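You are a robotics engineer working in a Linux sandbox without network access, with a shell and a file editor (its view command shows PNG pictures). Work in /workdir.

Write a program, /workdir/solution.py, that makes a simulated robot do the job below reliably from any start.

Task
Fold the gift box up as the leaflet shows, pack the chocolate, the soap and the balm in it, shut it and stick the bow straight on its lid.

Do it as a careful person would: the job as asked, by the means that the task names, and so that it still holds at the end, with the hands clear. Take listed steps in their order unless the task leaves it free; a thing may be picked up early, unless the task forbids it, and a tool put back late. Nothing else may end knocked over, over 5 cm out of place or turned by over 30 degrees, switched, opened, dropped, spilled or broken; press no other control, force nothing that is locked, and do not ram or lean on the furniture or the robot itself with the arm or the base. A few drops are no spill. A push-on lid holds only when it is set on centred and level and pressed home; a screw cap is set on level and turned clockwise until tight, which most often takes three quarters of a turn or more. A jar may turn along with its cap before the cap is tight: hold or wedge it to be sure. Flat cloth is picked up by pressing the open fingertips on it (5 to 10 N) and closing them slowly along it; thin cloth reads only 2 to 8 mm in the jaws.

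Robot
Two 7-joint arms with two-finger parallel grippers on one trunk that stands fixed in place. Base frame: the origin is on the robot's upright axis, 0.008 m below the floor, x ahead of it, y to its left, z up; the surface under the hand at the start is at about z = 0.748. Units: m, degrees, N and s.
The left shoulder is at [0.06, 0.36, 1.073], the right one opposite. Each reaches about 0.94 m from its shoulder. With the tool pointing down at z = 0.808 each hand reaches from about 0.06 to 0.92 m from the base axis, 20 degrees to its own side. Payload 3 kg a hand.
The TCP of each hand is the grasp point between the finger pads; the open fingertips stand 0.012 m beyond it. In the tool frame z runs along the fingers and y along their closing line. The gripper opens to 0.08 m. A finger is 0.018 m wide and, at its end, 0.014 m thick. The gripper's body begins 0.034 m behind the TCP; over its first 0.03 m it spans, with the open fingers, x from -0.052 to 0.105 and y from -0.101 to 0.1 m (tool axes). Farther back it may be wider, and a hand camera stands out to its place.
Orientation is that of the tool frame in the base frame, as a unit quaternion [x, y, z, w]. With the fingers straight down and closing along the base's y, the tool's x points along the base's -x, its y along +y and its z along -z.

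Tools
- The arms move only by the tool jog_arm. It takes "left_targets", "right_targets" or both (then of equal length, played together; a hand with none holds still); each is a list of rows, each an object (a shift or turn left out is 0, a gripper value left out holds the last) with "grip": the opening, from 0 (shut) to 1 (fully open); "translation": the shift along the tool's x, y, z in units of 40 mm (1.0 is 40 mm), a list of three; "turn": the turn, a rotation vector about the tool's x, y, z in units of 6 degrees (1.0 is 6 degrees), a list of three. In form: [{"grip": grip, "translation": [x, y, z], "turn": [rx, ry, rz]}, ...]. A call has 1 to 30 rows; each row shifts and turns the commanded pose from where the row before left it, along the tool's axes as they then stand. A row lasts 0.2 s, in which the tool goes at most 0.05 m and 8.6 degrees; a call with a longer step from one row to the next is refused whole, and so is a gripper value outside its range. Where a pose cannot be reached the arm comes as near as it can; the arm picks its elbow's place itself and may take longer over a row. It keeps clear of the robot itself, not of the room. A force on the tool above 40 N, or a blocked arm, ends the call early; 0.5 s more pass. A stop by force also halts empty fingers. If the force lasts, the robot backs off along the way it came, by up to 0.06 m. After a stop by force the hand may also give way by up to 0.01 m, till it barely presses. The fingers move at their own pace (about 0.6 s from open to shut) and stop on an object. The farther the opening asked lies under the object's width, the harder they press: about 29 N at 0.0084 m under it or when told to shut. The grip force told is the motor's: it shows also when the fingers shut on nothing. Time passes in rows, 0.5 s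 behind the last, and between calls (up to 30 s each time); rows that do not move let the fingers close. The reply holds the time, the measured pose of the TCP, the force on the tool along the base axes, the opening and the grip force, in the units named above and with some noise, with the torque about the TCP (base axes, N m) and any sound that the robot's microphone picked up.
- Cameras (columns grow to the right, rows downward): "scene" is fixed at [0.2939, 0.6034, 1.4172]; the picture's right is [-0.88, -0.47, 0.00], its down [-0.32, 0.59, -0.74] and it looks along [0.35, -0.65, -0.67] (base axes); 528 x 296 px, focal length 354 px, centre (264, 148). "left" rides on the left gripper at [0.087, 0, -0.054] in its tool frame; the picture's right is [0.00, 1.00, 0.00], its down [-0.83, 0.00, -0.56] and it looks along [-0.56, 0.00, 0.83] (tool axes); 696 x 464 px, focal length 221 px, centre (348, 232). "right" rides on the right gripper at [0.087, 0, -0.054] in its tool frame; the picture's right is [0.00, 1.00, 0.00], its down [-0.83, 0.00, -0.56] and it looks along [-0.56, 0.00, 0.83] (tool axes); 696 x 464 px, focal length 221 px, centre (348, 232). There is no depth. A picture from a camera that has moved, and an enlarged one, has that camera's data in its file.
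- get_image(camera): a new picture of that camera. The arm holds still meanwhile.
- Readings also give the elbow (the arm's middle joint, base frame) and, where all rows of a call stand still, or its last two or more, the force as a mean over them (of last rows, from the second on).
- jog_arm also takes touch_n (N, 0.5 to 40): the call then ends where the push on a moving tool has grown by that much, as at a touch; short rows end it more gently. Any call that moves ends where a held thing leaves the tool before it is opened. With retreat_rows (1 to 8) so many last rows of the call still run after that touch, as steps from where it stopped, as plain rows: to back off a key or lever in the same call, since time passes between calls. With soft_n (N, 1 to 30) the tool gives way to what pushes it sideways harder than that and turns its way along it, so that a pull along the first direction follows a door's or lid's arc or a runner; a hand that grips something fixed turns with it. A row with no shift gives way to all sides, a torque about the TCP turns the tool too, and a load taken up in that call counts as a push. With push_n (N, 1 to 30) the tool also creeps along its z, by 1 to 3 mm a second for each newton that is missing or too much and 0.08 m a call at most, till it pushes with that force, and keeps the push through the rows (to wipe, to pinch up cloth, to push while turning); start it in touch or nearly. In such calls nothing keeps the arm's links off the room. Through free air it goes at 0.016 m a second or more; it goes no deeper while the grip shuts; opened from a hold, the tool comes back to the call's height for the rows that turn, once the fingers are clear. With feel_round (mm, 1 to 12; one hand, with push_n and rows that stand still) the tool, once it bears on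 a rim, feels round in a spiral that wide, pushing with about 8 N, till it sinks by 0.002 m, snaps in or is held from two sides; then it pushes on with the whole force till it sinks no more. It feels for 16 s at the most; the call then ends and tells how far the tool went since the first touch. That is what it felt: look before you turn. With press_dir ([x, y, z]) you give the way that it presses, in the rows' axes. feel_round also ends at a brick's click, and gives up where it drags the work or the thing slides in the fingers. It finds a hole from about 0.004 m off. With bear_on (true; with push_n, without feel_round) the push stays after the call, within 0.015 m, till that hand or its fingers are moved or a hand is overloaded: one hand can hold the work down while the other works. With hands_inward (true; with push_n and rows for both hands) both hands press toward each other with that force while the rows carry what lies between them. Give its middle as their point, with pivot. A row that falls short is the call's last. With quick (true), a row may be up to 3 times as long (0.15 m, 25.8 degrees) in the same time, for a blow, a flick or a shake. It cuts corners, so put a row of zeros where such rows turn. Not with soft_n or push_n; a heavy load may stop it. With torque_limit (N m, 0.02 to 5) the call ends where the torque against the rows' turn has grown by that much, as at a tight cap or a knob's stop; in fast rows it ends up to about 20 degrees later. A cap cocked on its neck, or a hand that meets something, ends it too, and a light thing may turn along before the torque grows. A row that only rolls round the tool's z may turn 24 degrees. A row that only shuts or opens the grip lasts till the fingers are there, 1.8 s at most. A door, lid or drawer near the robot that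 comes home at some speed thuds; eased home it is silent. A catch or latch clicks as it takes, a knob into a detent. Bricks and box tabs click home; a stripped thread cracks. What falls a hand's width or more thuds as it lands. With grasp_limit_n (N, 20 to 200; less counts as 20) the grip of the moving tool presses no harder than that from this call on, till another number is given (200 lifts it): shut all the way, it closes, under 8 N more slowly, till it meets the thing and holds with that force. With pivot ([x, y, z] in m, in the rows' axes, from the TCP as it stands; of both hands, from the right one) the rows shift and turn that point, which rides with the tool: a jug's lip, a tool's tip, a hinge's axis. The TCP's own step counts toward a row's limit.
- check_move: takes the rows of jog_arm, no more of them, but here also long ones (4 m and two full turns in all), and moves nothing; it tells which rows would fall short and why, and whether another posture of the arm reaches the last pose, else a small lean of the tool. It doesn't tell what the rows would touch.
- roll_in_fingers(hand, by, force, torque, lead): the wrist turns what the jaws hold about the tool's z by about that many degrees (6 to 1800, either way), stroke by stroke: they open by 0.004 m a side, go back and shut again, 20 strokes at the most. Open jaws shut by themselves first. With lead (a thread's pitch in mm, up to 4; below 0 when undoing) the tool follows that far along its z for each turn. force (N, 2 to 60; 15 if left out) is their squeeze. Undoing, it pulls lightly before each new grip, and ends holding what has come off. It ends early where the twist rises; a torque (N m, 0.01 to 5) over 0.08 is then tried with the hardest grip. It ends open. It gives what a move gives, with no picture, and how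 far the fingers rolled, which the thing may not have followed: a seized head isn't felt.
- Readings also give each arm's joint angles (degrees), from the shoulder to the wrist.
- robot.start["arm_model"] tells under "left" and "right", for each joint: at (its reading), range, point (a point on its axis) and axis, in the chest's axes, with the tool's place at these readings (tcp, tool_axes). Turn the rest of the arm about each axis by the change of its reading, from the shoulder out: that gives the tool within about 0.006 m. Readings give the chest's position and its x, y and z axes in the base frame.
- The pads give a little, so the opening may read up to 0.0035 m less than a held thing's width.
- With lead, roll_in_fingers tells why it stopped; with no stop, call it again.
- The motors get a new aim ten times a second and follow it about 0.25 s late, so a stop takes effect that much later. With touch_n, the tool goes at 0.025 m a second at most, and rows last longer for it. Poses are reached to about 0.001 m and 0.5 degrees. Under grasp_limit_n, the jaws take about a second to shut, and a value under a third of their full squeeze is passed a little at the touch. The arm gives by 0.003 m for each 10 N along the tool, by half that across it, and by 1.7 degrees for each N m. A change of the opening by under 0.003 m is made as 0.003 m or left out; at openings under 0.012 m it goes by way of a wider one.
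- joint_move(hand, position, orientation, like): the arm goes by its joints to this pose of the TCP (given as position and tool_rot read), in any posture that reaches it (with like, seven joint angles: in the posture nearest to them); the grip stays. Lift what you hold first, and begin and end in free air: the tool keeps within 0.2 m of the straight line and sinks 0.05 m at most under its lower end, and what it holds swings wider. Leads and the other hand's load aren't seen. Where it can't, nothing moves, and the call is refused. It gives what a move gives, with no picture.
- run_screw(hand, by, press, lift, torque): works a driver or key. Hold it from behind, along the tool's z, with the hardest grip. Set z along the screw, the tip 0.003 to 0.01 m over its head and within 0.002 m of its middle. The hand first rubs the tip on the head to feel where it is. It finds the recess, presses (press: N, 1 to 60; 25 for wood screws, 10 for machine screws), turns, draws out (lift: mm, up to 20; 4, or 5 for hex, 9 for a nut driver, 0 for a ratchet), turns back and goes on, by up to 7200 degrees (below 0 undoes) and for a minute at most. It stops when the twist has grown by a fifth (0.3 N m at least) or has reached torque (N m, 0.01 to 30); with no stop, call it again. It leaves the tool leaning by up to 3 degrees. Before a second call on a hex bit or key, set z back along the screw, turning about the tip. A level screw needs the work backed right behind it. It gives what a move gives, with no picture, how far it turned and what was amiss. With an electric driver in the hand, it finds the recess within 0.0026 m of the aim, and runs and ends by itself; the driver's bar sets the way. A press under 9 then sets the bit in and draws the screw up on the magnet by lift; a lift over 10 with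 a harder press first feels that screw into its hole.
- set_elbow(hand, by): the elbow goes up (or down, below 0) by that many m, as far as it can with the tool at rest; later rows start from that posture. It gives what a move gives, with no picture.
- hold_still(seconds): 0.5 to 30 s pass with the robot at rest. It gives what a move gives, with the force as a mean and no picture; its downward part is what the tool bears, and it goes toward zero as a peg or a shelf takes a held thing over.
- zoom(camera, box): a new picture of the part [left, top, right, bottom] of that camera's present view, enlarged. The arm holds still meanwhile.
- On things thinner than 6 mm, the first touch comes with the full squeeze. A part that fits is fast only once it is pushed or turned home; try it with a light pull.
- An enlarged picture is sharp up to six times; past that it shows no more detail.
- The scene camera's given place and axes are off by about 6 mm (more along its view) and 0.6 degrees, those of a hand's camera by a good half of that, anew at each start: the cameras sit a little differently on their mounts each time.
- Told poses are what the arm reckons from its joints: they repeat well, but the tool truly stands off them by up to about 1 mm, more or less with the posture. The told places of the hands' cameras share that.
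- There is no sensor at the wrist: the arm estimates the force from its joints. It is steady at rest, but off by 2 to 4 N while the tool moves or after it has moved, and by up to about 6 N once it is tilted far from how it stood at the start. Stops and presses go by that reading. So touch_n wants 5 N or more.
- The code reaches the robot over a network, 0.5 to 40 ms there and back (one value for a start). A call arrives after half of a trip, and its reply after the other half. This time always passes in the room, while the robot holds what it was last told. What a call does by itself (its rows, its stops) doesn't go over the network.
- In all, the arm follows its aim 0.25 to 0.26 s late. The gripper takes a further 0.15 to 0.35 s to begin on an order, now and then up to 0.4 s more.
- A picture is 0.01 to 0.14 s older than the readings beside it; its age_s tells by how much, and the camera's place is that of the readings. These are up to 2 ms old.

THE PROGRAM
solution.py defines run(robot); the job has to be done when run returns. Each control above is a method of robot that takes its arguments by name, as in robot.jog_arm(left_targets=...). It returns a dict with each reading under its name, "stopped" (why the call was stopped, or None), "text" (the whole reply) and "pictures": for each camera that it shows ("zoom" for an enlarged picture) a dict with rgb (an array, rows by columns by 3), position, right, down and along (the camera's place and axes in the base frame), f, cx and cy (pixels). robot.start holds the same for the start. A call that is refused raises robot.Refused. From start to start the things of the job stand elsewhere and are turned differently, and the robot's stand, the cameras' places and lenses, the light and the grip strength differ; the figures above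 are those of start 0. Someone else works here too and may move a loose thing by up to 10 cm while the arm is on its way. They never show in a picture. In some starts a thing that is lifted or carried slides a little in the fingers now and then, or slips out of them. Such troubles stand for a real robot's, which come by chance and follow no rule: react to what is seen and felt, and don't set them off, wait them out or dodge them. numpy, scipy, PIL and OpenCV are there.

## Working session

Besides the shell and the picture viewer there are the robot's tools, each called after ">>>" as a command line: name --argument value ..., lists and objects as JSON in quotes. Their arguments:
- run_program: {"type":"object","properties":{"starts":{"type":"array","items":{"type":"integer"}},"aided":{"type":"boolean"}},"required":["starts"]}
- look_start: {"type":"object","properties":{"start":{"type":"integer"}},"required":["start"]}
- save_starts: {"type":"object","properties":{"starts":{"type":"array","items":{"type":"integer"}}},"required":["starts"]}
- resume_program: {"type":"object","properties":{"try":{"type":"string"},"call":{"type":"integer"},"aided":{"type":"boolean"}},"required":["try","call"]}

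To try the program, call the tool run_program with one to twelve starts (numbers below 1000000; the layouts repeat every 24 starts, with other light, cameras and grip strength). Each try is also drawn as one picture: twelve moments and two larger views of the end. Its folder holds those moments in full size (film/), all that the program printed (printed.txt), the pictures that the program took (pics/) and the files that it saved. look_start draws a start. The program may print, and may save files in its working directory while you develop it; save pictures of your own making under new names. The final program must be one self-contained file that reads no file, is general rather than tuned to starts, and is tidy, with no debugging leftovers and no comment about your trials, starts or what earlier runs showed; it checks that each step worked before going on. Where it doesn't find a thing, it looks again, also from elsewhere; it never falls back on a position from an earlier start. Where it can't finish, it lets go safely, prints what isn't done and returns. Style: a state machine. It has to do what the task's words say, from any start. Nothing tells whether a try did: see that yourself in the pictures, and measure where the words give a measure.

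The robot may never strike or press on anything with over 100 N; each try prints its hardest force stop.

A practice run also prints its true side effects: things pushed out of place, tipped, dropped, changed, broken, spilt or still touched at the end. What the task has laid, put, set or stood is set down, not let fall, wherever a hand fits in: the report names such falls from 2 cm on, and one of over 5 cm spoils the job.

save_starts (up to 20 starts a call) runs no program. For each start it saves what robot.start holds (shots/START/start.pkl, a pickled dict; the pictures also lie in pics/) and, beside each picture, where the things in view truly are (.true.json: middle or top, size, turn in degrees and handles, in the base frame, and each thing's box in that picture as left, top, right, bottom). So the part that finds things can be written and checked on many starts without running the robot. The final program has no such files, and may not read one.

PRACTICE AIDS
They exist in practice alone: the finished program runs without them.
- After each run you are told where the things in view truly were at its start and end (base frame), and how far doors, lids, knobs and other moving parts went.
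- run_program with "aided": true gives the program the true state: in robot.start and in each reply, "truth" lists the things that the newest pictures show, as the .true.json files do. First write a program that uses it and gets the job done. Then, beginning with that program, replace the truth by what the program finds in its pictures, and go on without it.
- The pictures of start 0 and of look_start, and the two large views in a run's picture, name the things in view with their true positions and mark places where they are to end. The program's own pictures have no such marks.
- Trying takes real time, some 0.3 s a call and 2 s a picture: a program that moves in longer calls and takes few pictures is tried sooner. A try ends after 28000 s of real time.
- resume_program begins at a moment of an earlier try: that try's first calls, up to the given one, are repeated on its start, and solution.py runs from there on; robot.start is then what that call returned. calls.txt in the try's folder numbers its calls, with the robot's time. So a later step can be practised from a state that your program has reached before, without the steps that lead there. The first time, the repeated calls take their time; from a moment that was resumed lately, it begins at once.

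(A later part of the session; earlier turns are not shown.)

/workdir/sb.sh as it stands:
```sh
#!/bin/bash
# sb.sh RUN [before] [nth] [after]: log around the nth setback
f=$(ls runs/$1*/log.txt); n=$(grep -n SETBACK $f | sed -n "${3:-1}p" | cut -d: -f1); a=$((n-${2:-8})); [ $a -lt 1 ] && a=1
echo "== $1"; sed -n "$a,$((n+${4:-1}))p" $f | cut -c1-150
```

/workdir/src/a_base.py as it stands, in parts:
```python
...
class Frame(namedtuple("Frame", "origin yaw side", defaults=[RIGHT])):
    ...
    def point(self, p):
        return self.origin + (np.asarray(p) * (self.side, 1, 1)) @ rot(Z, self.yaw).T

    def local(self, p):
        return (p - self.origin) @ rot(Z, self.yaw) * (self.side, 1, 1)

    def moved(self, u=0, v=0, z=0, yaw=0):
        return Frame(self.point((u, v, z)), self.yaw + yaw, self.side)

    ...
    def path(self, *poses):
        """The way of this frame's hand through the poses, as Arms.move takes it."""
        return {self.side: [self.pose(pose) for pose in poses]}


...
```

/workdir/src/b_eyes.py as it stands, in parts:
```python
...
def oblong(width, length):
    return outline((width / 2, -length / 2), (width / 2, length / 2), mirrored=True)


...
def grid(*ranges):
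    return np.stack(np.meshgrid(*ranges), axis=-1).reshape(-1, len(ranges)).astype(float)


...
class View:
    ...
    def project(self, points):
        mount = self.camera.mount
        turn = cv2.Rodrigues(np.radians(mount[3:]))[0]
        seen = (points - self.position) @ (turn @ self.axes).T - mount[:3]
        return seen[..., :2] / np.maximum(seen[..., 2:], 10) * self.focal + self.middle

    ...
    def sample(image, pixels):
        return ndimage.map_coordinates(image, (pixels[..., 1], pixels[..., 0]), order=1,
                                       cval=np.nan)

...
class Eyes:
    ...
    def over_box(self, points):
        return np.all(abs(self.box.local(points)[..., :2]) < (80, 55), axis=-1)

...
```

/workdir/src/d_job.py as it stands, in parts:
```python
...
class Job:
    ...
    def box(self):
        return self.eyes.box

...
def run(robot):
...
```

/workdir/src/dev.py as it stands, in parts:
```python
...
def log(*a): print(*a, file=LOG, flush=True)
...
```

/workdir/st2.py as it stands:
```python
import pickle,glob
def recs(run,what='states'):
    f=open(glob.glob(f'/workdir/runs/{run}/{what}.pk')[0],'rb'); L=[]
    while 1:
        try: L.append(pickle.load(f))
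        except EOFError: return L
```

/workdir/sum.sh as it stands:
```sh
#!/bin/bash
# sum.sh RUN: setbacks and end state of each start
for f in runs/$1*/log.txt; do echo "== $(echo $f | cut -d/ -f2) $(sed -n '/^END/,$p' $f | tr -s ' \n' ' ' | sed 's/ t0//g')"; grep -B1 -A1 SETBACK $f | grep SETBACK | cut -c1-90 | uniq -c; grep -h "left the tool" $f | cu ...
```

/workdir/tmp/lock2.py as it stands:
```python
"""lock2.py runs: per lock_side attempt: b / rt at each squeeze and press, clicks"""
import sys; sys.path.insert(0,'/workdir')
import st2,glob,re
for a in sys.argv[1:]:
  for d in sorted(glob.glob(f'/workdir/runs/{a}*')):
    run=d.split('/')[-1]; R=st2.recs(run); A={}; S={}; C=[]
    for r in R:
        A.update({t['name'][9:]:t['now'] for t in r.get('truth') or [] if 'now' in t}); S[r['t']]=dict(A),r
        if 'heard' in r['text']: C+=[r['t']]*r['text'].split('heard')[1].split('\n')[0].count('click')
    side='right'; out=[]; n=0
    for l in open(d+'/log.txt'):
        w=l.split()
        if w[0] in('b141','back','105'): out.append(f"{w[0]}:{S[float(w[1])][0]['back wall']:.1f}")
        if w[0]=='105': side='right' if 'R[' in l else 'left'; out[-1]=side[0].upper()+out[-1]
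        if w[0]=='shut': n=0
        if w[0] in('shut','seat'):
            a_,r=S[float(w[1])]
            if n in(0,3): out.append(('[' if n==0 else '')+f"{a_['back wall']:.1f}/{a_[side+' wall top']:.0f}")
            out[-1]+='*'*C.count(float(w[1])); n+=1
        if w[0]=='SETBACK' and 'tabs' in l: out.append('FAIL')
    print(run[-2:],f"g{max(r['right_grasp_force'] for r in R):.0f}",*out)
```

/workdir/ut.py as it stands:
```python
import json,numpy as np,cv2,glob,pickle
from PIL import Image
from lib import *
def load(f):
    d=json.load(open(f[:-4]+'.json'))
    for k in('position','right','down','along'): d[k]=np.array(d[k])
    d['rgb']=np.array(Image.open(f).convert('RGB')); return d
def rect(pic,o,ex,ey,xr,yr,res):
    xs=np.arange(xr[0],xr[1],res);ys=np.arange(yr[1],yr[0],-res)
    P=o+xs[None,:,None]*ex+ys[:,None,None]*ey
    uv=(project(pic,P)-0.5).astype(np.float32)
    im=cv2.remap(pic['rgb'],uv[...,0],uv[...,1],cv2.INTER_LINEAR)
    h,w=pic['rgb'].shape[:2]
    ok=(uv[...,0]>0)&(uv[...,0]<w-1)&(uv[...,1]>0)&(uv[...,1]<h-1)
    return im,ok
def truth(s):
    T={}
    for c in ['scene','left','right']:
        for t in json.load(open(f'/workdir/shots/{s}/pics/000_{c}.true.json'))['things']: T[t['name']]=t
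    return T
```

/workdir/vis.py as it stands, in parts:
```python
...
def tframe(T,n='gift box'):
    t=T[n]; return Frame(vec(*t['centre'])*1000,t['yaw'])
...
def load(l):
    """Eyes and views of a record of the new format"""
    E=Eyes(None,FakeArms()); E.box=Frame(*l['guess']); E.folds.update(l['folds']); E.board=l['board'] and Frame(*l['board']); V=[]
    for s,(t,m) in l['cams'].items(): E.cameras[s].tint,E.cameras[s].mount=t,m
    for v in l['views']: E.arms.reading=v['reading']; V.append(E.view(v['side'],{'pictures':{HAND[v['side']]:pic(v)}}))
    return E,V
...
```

```bash
cd /workdir && ./sum.sh 069 | grep ==; python3 tmp/lock2.py 069; head -50 runs/069_start85/log.txt | cut -c1-140
```

```text
== 069_start63 END 650.4 chocolate -31,6,9 y-1 soap 23,-18,10 y1 balm 26,32,10 y-67 bow 16,2,71 y-1 t2 
== 069_start74 END 707.4 chocolate -30,13,9 y178 t180 soap 22,-17,10 y-3 balm 28,32,9 y-6 bow 19,2,70 y0 t2 
== 069_start77 END 720.7 chocolate 69,-6,23 y-178 t92 soap 30,-17,10 y178 t180 balm 27,32,10 y10 bow 19,-2,70 y1 t2 
== 069_start80 END 592.1 chocolate 38,-8,9 y-179 t180 soap 21,-17,26 y-1 balm 26,32,26 y-23 bow 20,1,70 y1 t2 
== 069_start81 END 566.3 chocolate -33,6,8 y0 soap 21,-21,9 y-1 balm 26,29,9 y-2 bow 19,0,70 y-1 t2 
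== 069_start82 END 579.4 chocolate -31,8,9 y-0 soap 24,-19,10 y-0 balm 28,31,9 y7 bow 19,0,70 y-1 t2 
== 069_start83 END 774.4 chocolate -36,6,9 y-2 soap 13,-26,10 y0 balm 54,-6,20 y172 t148 bow 21,0,71 y-2 t2 
== 069_start84 END 639.0 chocolate -28,7,8 y0 soap 23,-16,9 y0 balm 126,5,21 y41 t82 bow 20,0,70 y1 t2 
== 069_start85 
== 069_start86 
== 069_start88 END 590.0 chocolate -32,6,9 y-1 soap 22,-19,10 y1 balm 25,29,9 y-73 bow 20,1,70 y-0 t2 
== 069_start89 END 566.1 chocolate -31,4,9 y179 t180 soap 23,-19,10 y0 balm 28,30,9 y5 bow 20,0,70 y-1 t2 
63 g29 b141:142.2 back:84.4 R105:83.8 [85.3/76** 87.1/90 L105:89.5 [89.5/77** 89.5/90
74 g43 b141:141.8 back:84.7 R105:84.1 [85.3/78** 87.0/90 L105:90.4 [90.4/76** 90.4/90
77 g41 b141:141.6 back:84.4 R105:84.0 [84.9/77** 87.1/91 L105:89.2 [89.2/73 89.2/77 [89.2/83** 89.2/92
80 g31 b141:142.0 back:84.8 R105:84.1 [85.6/72 85.4/78 [85.1/82** 86.8/91 L105:90.9 [90.9/79** 90.9/91
81 g40 b141:140.8 back:83.7 R105:83.5 [85.5/73 84.2/76 [83.3/76 84.9/89** L105:89.3 [89.3/74 89.3/76 [89.3/82** 89.3/92
82 g45 b141:141.8 back:84.3 R105:83.8 [85.3/76** 87.1/90 L105:89.6 [89.6/80** 89.6/90
83 g43 b141:141.5 back:84.5 R105:84.3 [85.6/74** 87.0/90 L105:90.5 [90.5/75** 90.5/90
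84 g28 b141:142.6 back:84.9 R105:84.4 [85.6/75** 87.1/90 L105:90.3 [90.3/80** 90.3/90
85 g27
86 g26 b141:142.0 back:85.0 R105:83.8 [85.6/75 85.1/78 [84.6/81** 87.1/92 L105:90.7 [90.7/78** 90.7/91
88 g24 b141:142.0 back:84.1 R105:83.8 [85.2/74 85.1/73 [84.2/73** 87.0/92 L105:91.0 [91.0/77** 91.0/90
89 g42 b141:142.5 back:85.0 R105:84.4 [86.0/76** 87.1/91 L105:90.2 [90.2/77** 90.2/91
survey 0.0
  fit#0 0.99 d[0,0 y0] err[1,0,0 y0]
  see#0 edge 0.74 53,-186,-1 y-32
  see#0 board 0.66 340,-135,-1 y-34
  see#0 chocolate 0.85 err[0,0 y0]
  see#0 soap 0.79 err[1,0 y0]
  see#0 balm 1.00 err[0,-1 y0]
slide_blank 6.9
turn_blank 6.9
  turned 22.8  | -3,3,0 y2 L[-154,78,73]F[1,3,1]w0.0 R[416,-69,242]F[1,2,1]w80.0
  fit#1 0.98 d[-4,3 y1] err[-1,0,0 y-1]
slide_blank 24.9
  down 29.7  | 1,0,0 y1 L[154,68,14]F[0,-2,10]w0.0 R[154,68,13]F[2,0,8]w0.0
   ! 32.3 stopped in row 11 (left hand): the force on the tool passed its limit at 46 N (the reading
  slid 33.2  | -2,3,0 y3 L[154,68,13]F[-3,-2,6]w0.0 R[154,70,13]F[3,5,4]w0.0
find_blank 34.3
   ! 35.6 heard: thud
  fit#2 0.94 d[-3,-40 y2] err[0,0,0 y-0] front=-4/-0 back=-1/-0 lid=-0/0
slide_blank 35.6
  down 40.0 lbe=10 | 0,0,0 y0 L[152,68,13]F[1,-2,10]w0.0 R[153,68,13]F[3,-1,9]w0.0
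   ! 41.2 stopped in row 4 (left hand): the force on the tool passed its limit at 60 N (the readings
   ! 42.3 stopped in row 4 (left hand): the force on the tool passed its limit at 66 N (the readings
   ! 43.2 stopped in row 2 (left hand): the force on the tool passed its limit at 40 N (the readings
   ! 44.2 stopped in row 3 (left hand): the force on the tool passed its limit at 49 N (the readings
SETBACK stopped in row 3 (left hand): the force on the tool passed its limit at 49 N
  last 44.2  | 0,0,0 y0 L[153,85,13]F[0,1,2]w0.0 R[154,80,13]F[0,2,1]w0.0
let_go 44.2
find_blank 54.7
  fit#4 0.93 d[5,-1 y0] err[0,0,0 y-0] front=-2/-1 back=0/-1 lid=0/-0
slide_blank 56.2
  down 60.6  | 0,0,0 y0 L[154,67,13]F[0,0,11]w0.0 R[154,67,13]F[2,-1,10]w0.0
   ! 61.9 stopped in row 4 (left hand): the force on the tool passed its limit at 77 N (the readings
   ! 62.7 stopped in row 2 (left hand): the force on the tool passed its limit at 40 N (the readings
   ! 63.8 stopped in row 3 (left hand): the force on the tool passed its limit at 40 N (the readings
   ! 64.8 stopped in row 3 (right hand): the force on the tool passed its limit at 40 N (the reading
SETBACK stopped in row 3 (right hand): the force on the tool passed its limit at 40 N
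  last 64.8  | -2,0,0 y0 L[153,82,13]F[1,3,2]w0.0 R[153,78,13]F[0,2,1]w10.1
let_go 64.8
find_blank 75.0
  fit#6 0.92 d[3,-8 y-2] err[0,0,0 y0] front=-2/-1 back=2/-0 lid=-1/-1
slide_blank 76.5
  down 80.8 lbe=12 | 0,0,0 y-0 t1 L[153,67,13]F[2,1,10]w0.0 R[154,67,13]F[3,0,8]w0.0
   ! 82.1 stopped in row 4 (right hand): the force on the tool passed its limit at 47 N (the reading
   ! 83.1 stopped in row 3 (left hand): the force on the tool passed its limit at 40 N (the readings
   ! 84.1 stopped in row 3 (left hand): the force on the tool passed its limit at 40 N (the readings
   ! 85.0 stopped in row 3 (right hand): the force on the tool passed its limit at 40 N (the reading
SETBACK stopped in row 3 (right hand): the force on the tool passed its limit at 40 N
  last 85.0  | 0,0,0 y-0 t1 L[154,86,13]F[0,2,3]w0.0 R[152,84,13]F[0,1,0]w0.0
let_go 85.0
find_blank 95.3
```

```bash
cd /workdir && python3 - <<'E'
import sys; sys.path.insert(0,'/workdir')
import st2,numpy as np
for r in st2.recs('069_start85'):
    if 29<r['t']<37:
        T={t['name']:t for t in r.get('truth') or []}
        b=T.get('gift box')
        print(r['t'],b and (b['centre'],b['yaw'],b['tilt']),np.round(r['left_position'],3),np.round(r['left_force']),np.round(r['right_position'],3),np.round(r['right_force']),{k[9:]:t['now'] for k,t in T.items() if abs(t.get('now',0))>1})
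E
grep -h -A3 "^  down" runs/06[5689]*/log.txt | grep -c "slid"; grep -h -B1 "^  slid" runs/06[35689]*/log.txt | grep stopped | cut -c1-90; grep -h -A2 "^  slid" runs/06[35689]*/log.txt | grep fit | awk '{print $3,$4}' | tr '\n' ' '; ls runs/069_start85/film runs/069_start85/pics | head -40
```

```text
29.7 ([0.581, 0.245, 0.738], -84.0, 0) [0.634 0.406 0.751] [-2.  0. 10.] [0.663 0.099 0.751] [-0. -2.  8.] {}
32.3 ([0.571, 0.248, 0.738], -90.0, 0) [0.642 0.401 0.751] [1. 5. 1.] [0.632 0.089 0.751] [ 0. -5.  5.] {}
33.2 ([0.57, 0.249, 0.738], -91.0, 0) [0.645 0.396 0.751] [-2.  3.  6.] [0.627 0.088 0.751] [ 4. -3.  4.] {}
34.3 ([0.579, 0.249, 0.785], -92.0, 3) [0.655 0.393 0.811] [ 2. -0.  0.] [0.634 0.088 0.811] [ 1. -2.  0.] {'left back ear': 23.1, 'right outer wall': 3.7}
35.6 ([0.527, 0.253, 0.738], -92.0, 0) [0.578 0.395 0.957] [ 2.  0. -0.] [0.558 0.098 0.957] [1. 1. 1.] {'left back ear': 10.0, 'left lid wing': 1.2}
40
   ! 17.6 stopped in row 13 (right hand): the force on the tool passed its limit at 40 N (
   ! 32.1 stopped in row 11 (left hand): the force on the tool passed its limit at 43 N (t
   ! 18.8 stopped in row 17 (right hand): the force on the tool passed its limit at 40 N (
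   ! 88.6 stopped in row 4 (left hand): the force on the tool passed its limit at 40 N (th
   ! 32.3 stopped in row 11 (left hand): the force on the tool passed its limit at 46 N (t
   ! 19.8 stopped in row 3 (right hand): the force on the tool passed its limit at 40 N (t
d[3,3 y-0] d[1,3 y-0] d[1,4 y0] d[1,4 y-0] d[0,4 y-0] d[6,5 y-0] d[2,5 y-0] d[1,6 y-0] d[7,7 y-1] d[2,5 y-0] d[-1,3 y-1] d[1,5 y-0] d[3,7 y-1] d[-2,-3 y3] d[2,6 y-0] d[-1,4 y-0] d[3,3 y-1] d[7,4 y-0] d[1,5 y-0] d[-1,4 y-0] d[-1,-2 y2] d[-1,3 y-0] d[6,5 y-1] d[4,4 y-0] d[5,5 y-1] d[0,4 y-0] d[6,5 y-1] d[-2,5 y-0] d[0,4 y-0] d[5,5 y-1] d[1,5 y0] d[4,5 y-1] d[0,3 y0] d[0,5 y-0] d[2,5 y-0] d[0,4 y-0] d[6,6 y-0] d[-1,3 y-0] d[6,15 y-1] d[2,5 y0] d[-2,4 y-0] d[1,4 y-0] d[0,5 y-0] d[0,6 y0] d[5,6 y-1] d[2,4 y-0] d[3,3 y-1] d[5,6 y-1] runs/069_start85/film:
00_0s.png
01_13s.png
02_28s.png
03_33s.png
04_46s.png
05_58s.png
06_70s.png
07_81s.png
08_91s.png
09_97s.png
10_109s.png
11_118s.png

runs/069_start85/pics:
000_left.json
000_left.png
000_right.json
000_right.png
000_scene.json
000_scene.png
001_right.json
001_right.png
002_left.json
002_left.png
004_right.json
004_right.png
005_left.json
005_left.png
008_right.json
008_right.png
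009_left.json
009_left.png
018_left.json
018_left.png
027_left.json
027_left.png
028_right.json
028_right.png
036_left.json
```

```bash
cd /workdir && for s in 84 86; do echo == $s; tac runs/069_start$s/log.txt | sed '/SETBACK test drop/q' | tac | sed '/^fold_wings/,$d' | grep -v "^  last" | cut -c1-90 | head -64 | tr -s ' ' | tr '\n' ';'; echo; done
```

```text
== 84
SETBACK test drop;let_go 446.7;begin_packing 453.4;inspect_box 455.8; fit#32 0.91 d[-1,0 y-0] err[-1,0,1 y-1] lid=62/62; see#32 balm 0.60;seek_gift 458.0; see#33 balm 0.33; see#33 bow 0.89 err[-1,-2 y0]; bow yaw 274 0.43 err 1; see#34 balm 0.57; see#34 bow 0.86 err[-2,-2 y0]; bow yaw 272 0.38 err -1; see#35 balm 0.35; see#35 bow 0.28; see#36 balm 0.37; see#36 bow 0.86 err[1,-2 y0]; bow yaw 274 0.40 err 1;inspect_box 465.4; fit#37 0.90 d[0,0 y0] err[-1,-1,1 y-0] lid=62/62; see#37 balm 0.62;seek_gift 468.3; see#38 balm 0.33; see#38 bow 0.92 err[0,-1 y0]; bow yaw 272 0.42 err -1; see#39 balm 0.57; see#39 bow 0.35; see#40 balm 0.31; see#40 bow 0.26; see#41 balm 0.35; see#41 bow 0.83 err[1,-3 y0]; bow yaw 274 0.40 err 1;inspect_box 477.9; fit#42 0.90 d[0,0 y-0] err[-1,-1,1 y-1] lid=62/62; see#42 balm 0.65;
== 86
SETBACK test drop;let_go 504.8;begin_bow 510.4;inspect_lid 512.6; fit#33 0.93 d[0,0 y-0] err[0,-1,1 y-0]; see#33 bow 0.22;seek_gift 514.5; see#34 bow 0.70 err[1,0 y0]; bow yaw 318 0.47 err -146;pick_gift 516.9;make_room 516.9; pushed 525.9 | -3,2,-1 y-1 R[100,-8,51]F[1,1,2]w0.0;inspect_lid 527.6; fit#35 0.95 d[-3,0 y-1] err[0,-2,1 y0]; see#35 bow 0.19;seek_gift 528.7; see#36 bow 0.72 err[1,1 y0]; bow yaw 318 0.42 err -146;pick_gift 530.9;make_room 530.9; pushed 537.5 | -2,2,-1 y-0 R[100,-9,51]F[1,0,1]w0.0;inspect_lid 539.1; fit#37 0.93 d[-2,1 y-0] err[0,-1,1 y-0]; see#37 bow 0.25;seek_gift 540.2; see#38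 bow 0.75 err[1,1 y0]; bow yaw 318 0.43 err -146;pick_gift 542.7; see#39 bow 0.72 err[0,0 y0]; bow yaw 278 0.42 err 174; bow 549.6 | 0,1,-1 y0 R[170,-4,19]F[0,1,0]w44.9;bring_back 550.5;lay_bow 550.5; touch 555.6 | 0,1,-1 y0 R[20,0,79]F[0,1,2]w44.9; bow 21,-1,69 y-175 t178;inspect_lid 557.5; fit#40 0.94 d[0,0 y0] err[0,-1,1 y-0]; see#40 bow 0.43 err[1,0 y0]; bow yaw 234 0.31 err 133;pick_gift 559.3; see#41 bow 0.44 err[2,1 y0]; bow yaw 274 0.17 err 173; bow 567.2 | 0,1,-1 y0 R[19,-3,77]F[1,0,0]w46.1;bring_back 568.1;lay_bow 568.1; touch 574.3 | 0,1,-1 y0 R[20,0,77]F[0,1,0]w46.1; bow 20,0,70 y-174 t178;inspect_lid 576.2; fit#42 0.93 d[0,0 y-0] err[0,-1,1 y-0]; see#42 bow 0.44 err[0,0 y0]; bow yaw 236 0.29 err 134;pick_gift 578.5; see#43 bow 0.45 err[1,0 y0]; bow yaw 316 0.17 err -146; bow 586.4 | 0,1,-1 y0 R[19,0,77]F[0,0,0]w46.1;bring_back 587.3;lay_bow 587.3; touch 592.5 | 0,1,-1 y0 R[20,0,77]F[0,1,0]w46.1; bow 21,-2,69 y146 t178;inspect_lid 594.1; fit#44 0.94 d[0,0 y-0] err[0,-2,1 y-0]; see#44 bow 0.32;seek_gift 595.4; see#45 bow 0.24;
```

```bash
cd /workdir && cat vis.py | head -40; cat lk.py; python3 lk.py 069_start84:34 069_start83:$(grep -B8 "nowhere" runs/069_start83/log.txt | grep -o "#[0-9]*" | head -1 | tr -d '#'); grep -n "balm" runs/069_start83/log.txt | tail -32 | tr -s ' ' | cut -c1-40| tr '\n' ';'; ./sb.sh 069_start77 6 3 0; ./sb.sh 069_start80 6 2 0
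```

```text
"""vision dev helpers: G = namespace of the sources"""
import os
os.environ['OMP_NUM_THREADS']=os.environ['OPENBLAS_NUM_THREADS']='1'
import numpy as np,cv2,pickle,glob,st2,collections
cv2.setNumThreads(1)
exec(compile(open('/workdir/src/a_base.py').read()+open('/workdir/src/b_eyes.py').read(),'eyes','exec'),globals())
def tfolds(ang):
    g=lambda n:ang.get(n,0); F=collections.defaultdict(float,front=g('f'),back=g('b'),lid=g('b')+g('lid'),tuck=g('tuck'))
    for s,m in((1,'r'),(-1,'l')):
        for n,k in(('front ear','fe'),('back ear','be'),('wing','w'),('outer','o'),('top','t'),('inner','i')): F[n,s]=g(m+k)
    return F
def tframe(T,n='gift box'):
    t=T[n]; return Frame(vec(*t['centre'])*1000,t['yaw'])
def pic(v): return {**v,'rgb':cv2.imdecode(v['rgb'],1)}
class FakeArms(Arms):
    def __init__(s): pass
def dev_picture(*a): pass
NOTE={}
def dev_fit(e,g,f,share): NOTE['share']=share
def dev_note(*a): NOTE['note']=a
def dev_gift(e,n,fr,sc): NOTE['gift']=fr,sc
def views(E,l):
    E.arms.reading=l['reading']; return [E.view(v['side'],{'pictures':{HAND[v['side']]:pic(v)}}) for v in l['views']]
def ff(v,d=1): return ','.join(f'{x:.{d}f}' for x in np.ravel(v))
def err(E,l):
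    t=tframe(l['truth']); return np.r_[t.local(E.box.origin),wrap(E.box.yaw-t.yaw)]
def survey(L,touch=True):
    E=Eyes(None,FakeArms()); V=views(E,L[0])
    for v in V: v.balance()
    V+=views(E,L[1])+views(E,L[2]); E.calibrate(V,10); E.e0=E.e1=err(E,L[0]); E.sh=NOTE['share']
    if touch:
        E.box.origin[2]=tframe(L[0]['truth']).origin[2]; E.calibrate(V,0.1)
    E.e2=err(E,L[0]); return E,V
def plan(L):
    """(index, tag, assumed folds, fitted folds) as the job would give them"""
    n=collections.Counter(); out=[]; closed=False
    for i,l in enumerate(L):
        if l['what']!='box' or i<3: continue
        s=l['state']; n[s]+=1; k=n[s]; side=1 if n['hold_front']<2 else -1; A={}; F={}
        if s=='hold_front': F={'front':50,'back':77,'lid':88} if k==1 else {'lid':97}
"""lk.py run:index[t] ... : looks with the fitted (or true) model drawn"""
import sys; from vis import *
out=[]
for a in sys.argv[1:]:
    run,j=a.split(':'); l=st2.recs(run,'looks')[int(j.strip('tr'))]; E,V=load(l)
    if 't' in j: E.box=tframe(l['truth']); E.folds=tfolds(l['ang'])
    elif l['what']=='box' and 'r' not in j:
        try: E.fit(V,l['expected'])
        except Setback: pass
    out+=[pic(v)['rgb'][...,::-1] for v in l['views']] if 'r' in j else show(E,V)
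if len(out)%2 and len(out)>1: out.append(out[0]*0)
cv2.imwrite('/workdir/tmp/m.png',np.vstack([np.hstack(out[i:i+2]) for i in range(0,len(out),2)]))
110: see#16 balm 1.00 err[0,-1 y0];129: see#21 balm 1.00 err[0,-1 y0];140: see#23 balm 1.00 err[0,-1 y0];155: see#27 balm 1.00 err[1,-1 y0];170: see#31 balm 1.00 err[0,0 y0];184: see#35 balm 1.00 err[1,0 y0];188: see#36 balm 1.00 err[0,-1 y0];189: balm 474.0 | -1,0,0 y-0 R[277,121,2;192: balm 82,-11,70 y10 t1;199: see#39 balm 0.59;201: see#40 balm 0.33;204: see#41 balm 0.63;207: see#42 balm 0.42;209: see#43 balm 0.33;214: see#44 balm 0.54;216: see#45 balm 0.33;219: see#46 balm 0.63;222: see#47 balm 0.37;224: see#48 balm 0.32;229: see#49 balm 0.55;231: see#50 balm 0.32;234: see#51 balm 0.64;237: see#52 balm 0.38;239: see#53 balm 0.33;244: see#54 balm 0.54;246: see#55 balm 0.33;249: see#56 balm 0.64;252: see#57 balm 0.43;254: see#58 balm 0.36;257:SETBACK the balm is nowhere to be se;263: see#60 balm 0.58;361: balm 54,-6,20 y172 t148;== 069_start77
  fit#46 0.96 d[-8,-4 y1] err[-1,-1,0 y0] lid=145/145 tuck=58/60
  cup 602.7 b=91 lid=67 tuck=109 | 1,1,0 y-0 R[-30,-42,93]F[-1,-4,-1]w32.6
  p168 605.3 lid=71 tuck=103 | -2,-9,0 y6 R[-30,-64,83]F[0,1,8]w46.4
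  p176 606.4  | -2,-10,0 y6 R[-30,-64,83]F[-1,-3,3]w45.7
  off 618.2  | -1,-11,0 y6
  fit#47 0.91 d[-1,-12 y6] err[0,0,0 y0] lid=162/162 tuck=107/103 w=100/88 w=110/88
SETBACK the lid is not shut
== 069_start80
  cup 477.4 lid=66 tuck=116 | -1,-1,0 y0 R[-30,-41,93]F[0,4,3]w32.2
  p168 480.0 lid=75 tuck=101 | 0,-9,0 y0 R[-30,-65,79]F[1,4,4]w45.1
  p176 481.0 lid=83 tuck=96 | 0,-9,0 y0 R[-30,-67,67]F[2,1,7]w45.5
  p180 482.1  | 0,-9,0 y0 R[-30,-67,67]F[1,-1,6]w45.5
  off 493.3  | 0,-9,0 y0
  fit#28 0.89 d[0,-11 y0] err[0,-1,0 y-0] lid=174/174 tuck=88/96 w=96/88 w=106/88
SETBACK the lid is not shut
```

```bash
cd /workdir && sed -n 40,80p vis.py; python3 lk.py 069_start84:34r 069_start83:39r; for s in 77 80; do grep -A25 "lid is not shut" runs/069_start$s/log.txt | sed '/begin_bow/,$d' | cut -c1-110; done
```

```text
        if s=='hold_front': F={'front':50,'back':77,'lid':88} if k==1 else {'lid':97}
        elif s=='fold_ears': A={'front':90}; F={'lid':88 if k==1 else 97}
        elif s=='raise_side' and k%2: A={('front ear',side):80,('back ear',side):85}; F={'back':84 if side>0 else 90,'lid':95}
        elif s=='raise_side': A={('front ear',side):87,('back ear',side):87}; F={'back':75 if side>0 else 89,'lid':85 if side>0 else 97,('outer',side):45}
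        elif s=='lock_side': A={(x,side):90 for x in('front ear','back ear','outer','top','inner')}; A['back']=88; F={'lid':97}
        elif s=='fold_tuck': continue
        elif s in('pick_gift','pack_gift','fold_wings','stick_bow','make_room'):
            if n['shut']: A={'tuck':90}; F={'lid':180}
            else: F={'lid':61,'tuck':60}
        elif s=='insert_wings': F={'lid':68,('wing',1):52,('wing',-1):52}
        elif s=='shut': A={('wing',1):88,('wing',-1):88}; F={'lid':138,'tuck':60}
        out.append((i,s+(str(k) if s!='pick_gift' else 'C'*n['shut']),A,F))
    return out
def show(E,V):
    row=[]
    for v in V:
        im=np.uint8(np.clip(v.rgb,0,255))[...,::-1].copy(); im[~v.free]//=2
        for r in v.rims(E.box,panels(E.folds)): cv2.polylines(im,[np.int32(np.clip(r,-3000,3000)*8)],True,(0,255,0),1,cv2.LINE_AA,3)
        row.append(im)
    return row
RUNS=[r.split('/')[-2] for r in sorted(glob.glob('/workdir/runs/0[56][157]_*/looks.pk')) if '055' not in r or '18' in r]
def load(l):
    """Eyes and views of a record of the new format"""
    E=Eyes(None,FakeArms()); E.box=Frame(*l['guess']); E.folds.update(l['folds']); E.board=l['board'] and Frame(*l['board']); V=[]
    for s,(t,m) in l['cams'].items(): E.cameras[s].tint,E.cameras[s].mount=t,m
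    for v in l['views']: E.arms.reading=v['reading']; V.append(E.view(v['side'],{'pictures':{HAND[v['side']]:pic(v)}}))
    return E,V
def dev_yaw(*a): pass
SETBACK the lid is not shut
  last 619.7  | 0,0,0 y-0 L[259,0,120]F[-1,3,1]w79.9 R[184,-74,161]F[-2,-1,-2]w45.5
let_go 619.7
insert_wings 629.5
  fit#49 0.91 d[-1,2 y1] err[-1,1,0 y1] lid=162/162
shut_lid 635.7
  fit#50 0.96 d[1,-1 y-0] err[0,1,0 y1] lid=162/162 tuck=102/103
   ! 657.4 stopped in row 3 (right hand): the held thing left the tool; the commanded pose is now the
  cup 659.5 lid=67 tuck=106 | 1,3,0 y1 R[-30,-42,93]F[-2,-2,-1]w32.6
  p168 661.8 lid=77 tuck=101 | 0,1,0 y2 R[-30,-65,78]F[-2,1,0]w45.5
  p176 662.9 lid=84 tuck=95 | 0,1,0 y2 R[-30,-67,65]F[-2,0,0]w45.5
  p180 663.7 lid=89 tuck=91 | 0,1,0 y2 R[-30,-68,58]F[-3,0,1]w45.5
  p182 664.5 lid=90 tuck=89 | 0,1,0 y2 R[-30,-68,55]F[-3,-1,0]w45.5
  off 676.9  | 0,1,0 y2
  fit#51 0.95 d[1,0 y3] err[0,-1,0 y0] lid=177/182 tuck=84/89 w=93/88 w=94/88
SETBACK the lid is not shut
  last 494.6  | 0,1,0 y0 L[260,-29,120]F[2,-3,0]w79.5 R[189,-54,160]F[0,3,1]w45.1
let_go 494.6
insert_wings 503.8
  fit#30 0.93 d[1,1 y-0] err[1,0,0 y-0] lid=182/174
shut_lid 511.1
  fit#31 0.93 d[0,-1 y0] err[1,-1,0 y-0] lid=174/174 tuck=92/96
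   ! 533.2 stopped in row 4 (right hand): the held thing left the tool; the commanded pose is now the
  cup 535.1 lid=80 tuck=98 | -1,7,0 y3 R[-30,-41,94]F[0,0,3]w32.2
  p168 537.7  | -1,6,0 y4 R[-30,-64,78]F[1,3,2]w45.1
  p176 538.8 lid=85 tuck=94 | -1,6,0 y4 R[-31,-67,65]F[0,2,2]w45.1
  p180 539.5 lid=89 tuck=90 | -1,6,0 y4 R[-31,-66,59]F[1,2,4]w45.1
  p182 540.2 lid=91 tuck=88 | -1,6,0 y4 R[-31,-66,55]F[0,1,4]w45.1
  off 551.9  | -1,6,0 y4
  fit#32 0.94 d[1,6 y4] err[2,0,0 y-0] lid=177/182 tuck=85/88 w=92/88 w=96/88
```

View /workdir/tmp/m.png

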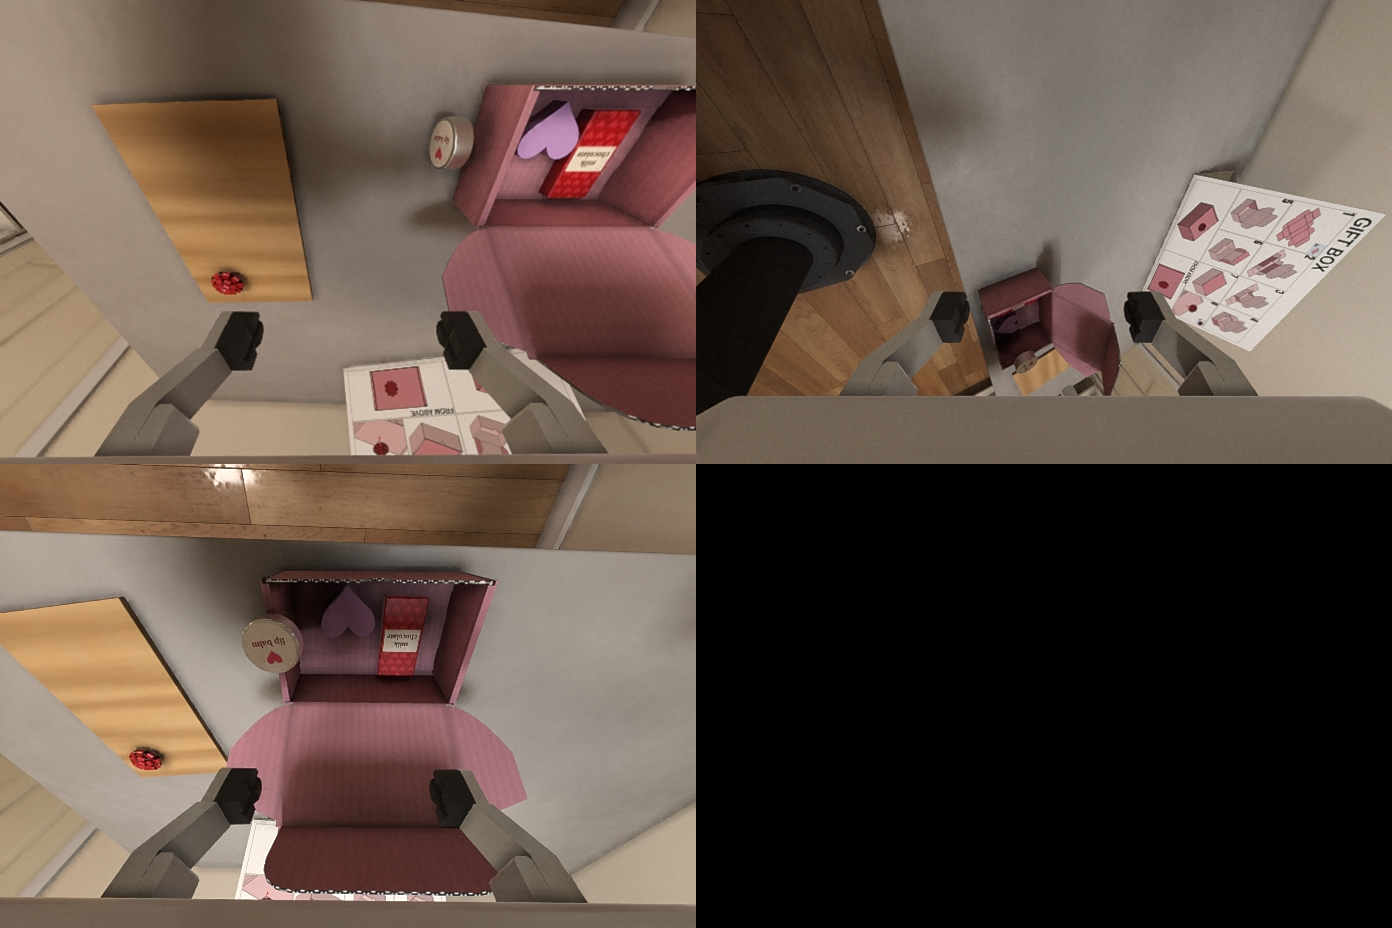

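```bash
cd /workdir
cat > tmp/cov.py <<'E'
import sys; sys.path.insert(0,'/workdir')
from vis import *
from multiprocessing import Pool
def one(run):
    out=[]; ref=None
    for i,l in enumerate(st2.recs(run,'looks')):
        if l['state']!='inspect_box' or l['what']!='box': continue
        E,V=load(l); E.box=tframe(l['truth']); v=V[-1]
        px=v.project(E.box.point(grid(range(-70,71,2),range(-44,49,2),[8])))
        c=np.log(np.column_stack([v.sample(ch,px) for ch in cv2.split(v.rgb)])); c-=c.mean(1,keepdims=True)
        if ref is None: ref=c
        n=sum(bool(E.over_box(tframe(l['truth'],g).origin)) for g in('soap','balm','chocolate'))
        d=np.linalg.norm(c-ref,axis=1)
        out.append(f"{n}:"+'/'.join(str(4*np.sum(d>t)//100) for t in(.12,.2)))
    return run[-2:]+' '+' '.join(out)
print(*Pool().map(one,[r.split('/')[-2] for r in sorted(glob.glob('/workdir/runs/06[89]_*/looks.pk'))]),sep='\n')
E
python3 tmp/cov.py; python3 - <<'E'
import sys; sys.path.insert(0,'/workdir')
from vis import *
import ut
for k in range(24):
    T=ut.truth(k); b=tframe(T); bd=tframe(T,'chocolate').moved(-43.5,69.5)
    p=b.local(bd.point(oblong(170,280)@(X,Y)))[:,:2]
    print(round(np.linalg.norm(p-(183,70),axis=1).min()),end=' ')
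E
```

```text
63 0:0/0 0:0/0 1:40/37 1:41/37 1:41/37
70 0:0/0 0:0/0 1:38/29 2:57/41 3:73/52
72 0:0/0 1:40/35 1:40/35 2:66/56 3:82/65
73 0:0/0 1:40/31 2:60/48 3:75/53
74 
75 0:0/0 0:0/0 1:40/35 2:62/55 3:77/64
76 0:0/0 1:40/34 2:62/50 3:78/58
77 0:0/0 1:39/27 2:59/45 3:75/58
78 0:0/0 1:39/34 2:60/51 3:76/63
79 0:0/0 1:40/36 1:39/34 2:61/53 3:75/65
63 0:0/0 1:41/35 2:62/53 2:61/54 2:61/51 3:77/62
74 0:0/0 0:0/0 0:10/0 0:13/0 1:39/37 1:39/38 1:66/43 1:65/42 1:74/44 2:64/57 3:79/64
77 0:0/0 0:1/0 0:0/0 0:1/0 1:12/9 1:8/6 2:26/17 3:38/24
80 0:0/0 1:39/35 2:42/37 3:52/39
81 0:0/0 1:40/35 2:62/55 2:61/53 3:78/60
82 0:0/0 1:39/33 1:39/34 1:40/32 2:63/50 3:78/59
83 0:0/0 0:0/0 1:38/34 1:40/33 1:39/32 1:39/32 1:38/33 2:58/45 2:59/45 2:60/44 2:58/42 2:59/42 2:60/43
84 0:0/0 0:0/0 0:0/0 1:42/37 1:40/35 2:64/51 2:64/48 2:64/49 2:65/49
85 
86 0:0/0 1:39/34 2:59/47 3:74/60
88 0:0/0 1:39/33 1:40/35 2:61/51 2:60/50 2:61/49 3:78/62
89 0:0/0 0:0/0 0:0/0 1:40/37 2:60/53 3:74/60
42 106 27 93 98 70 83 113 156 73 87 156 45 159 106 147 48 50 140 69 66 42 116 47 
```

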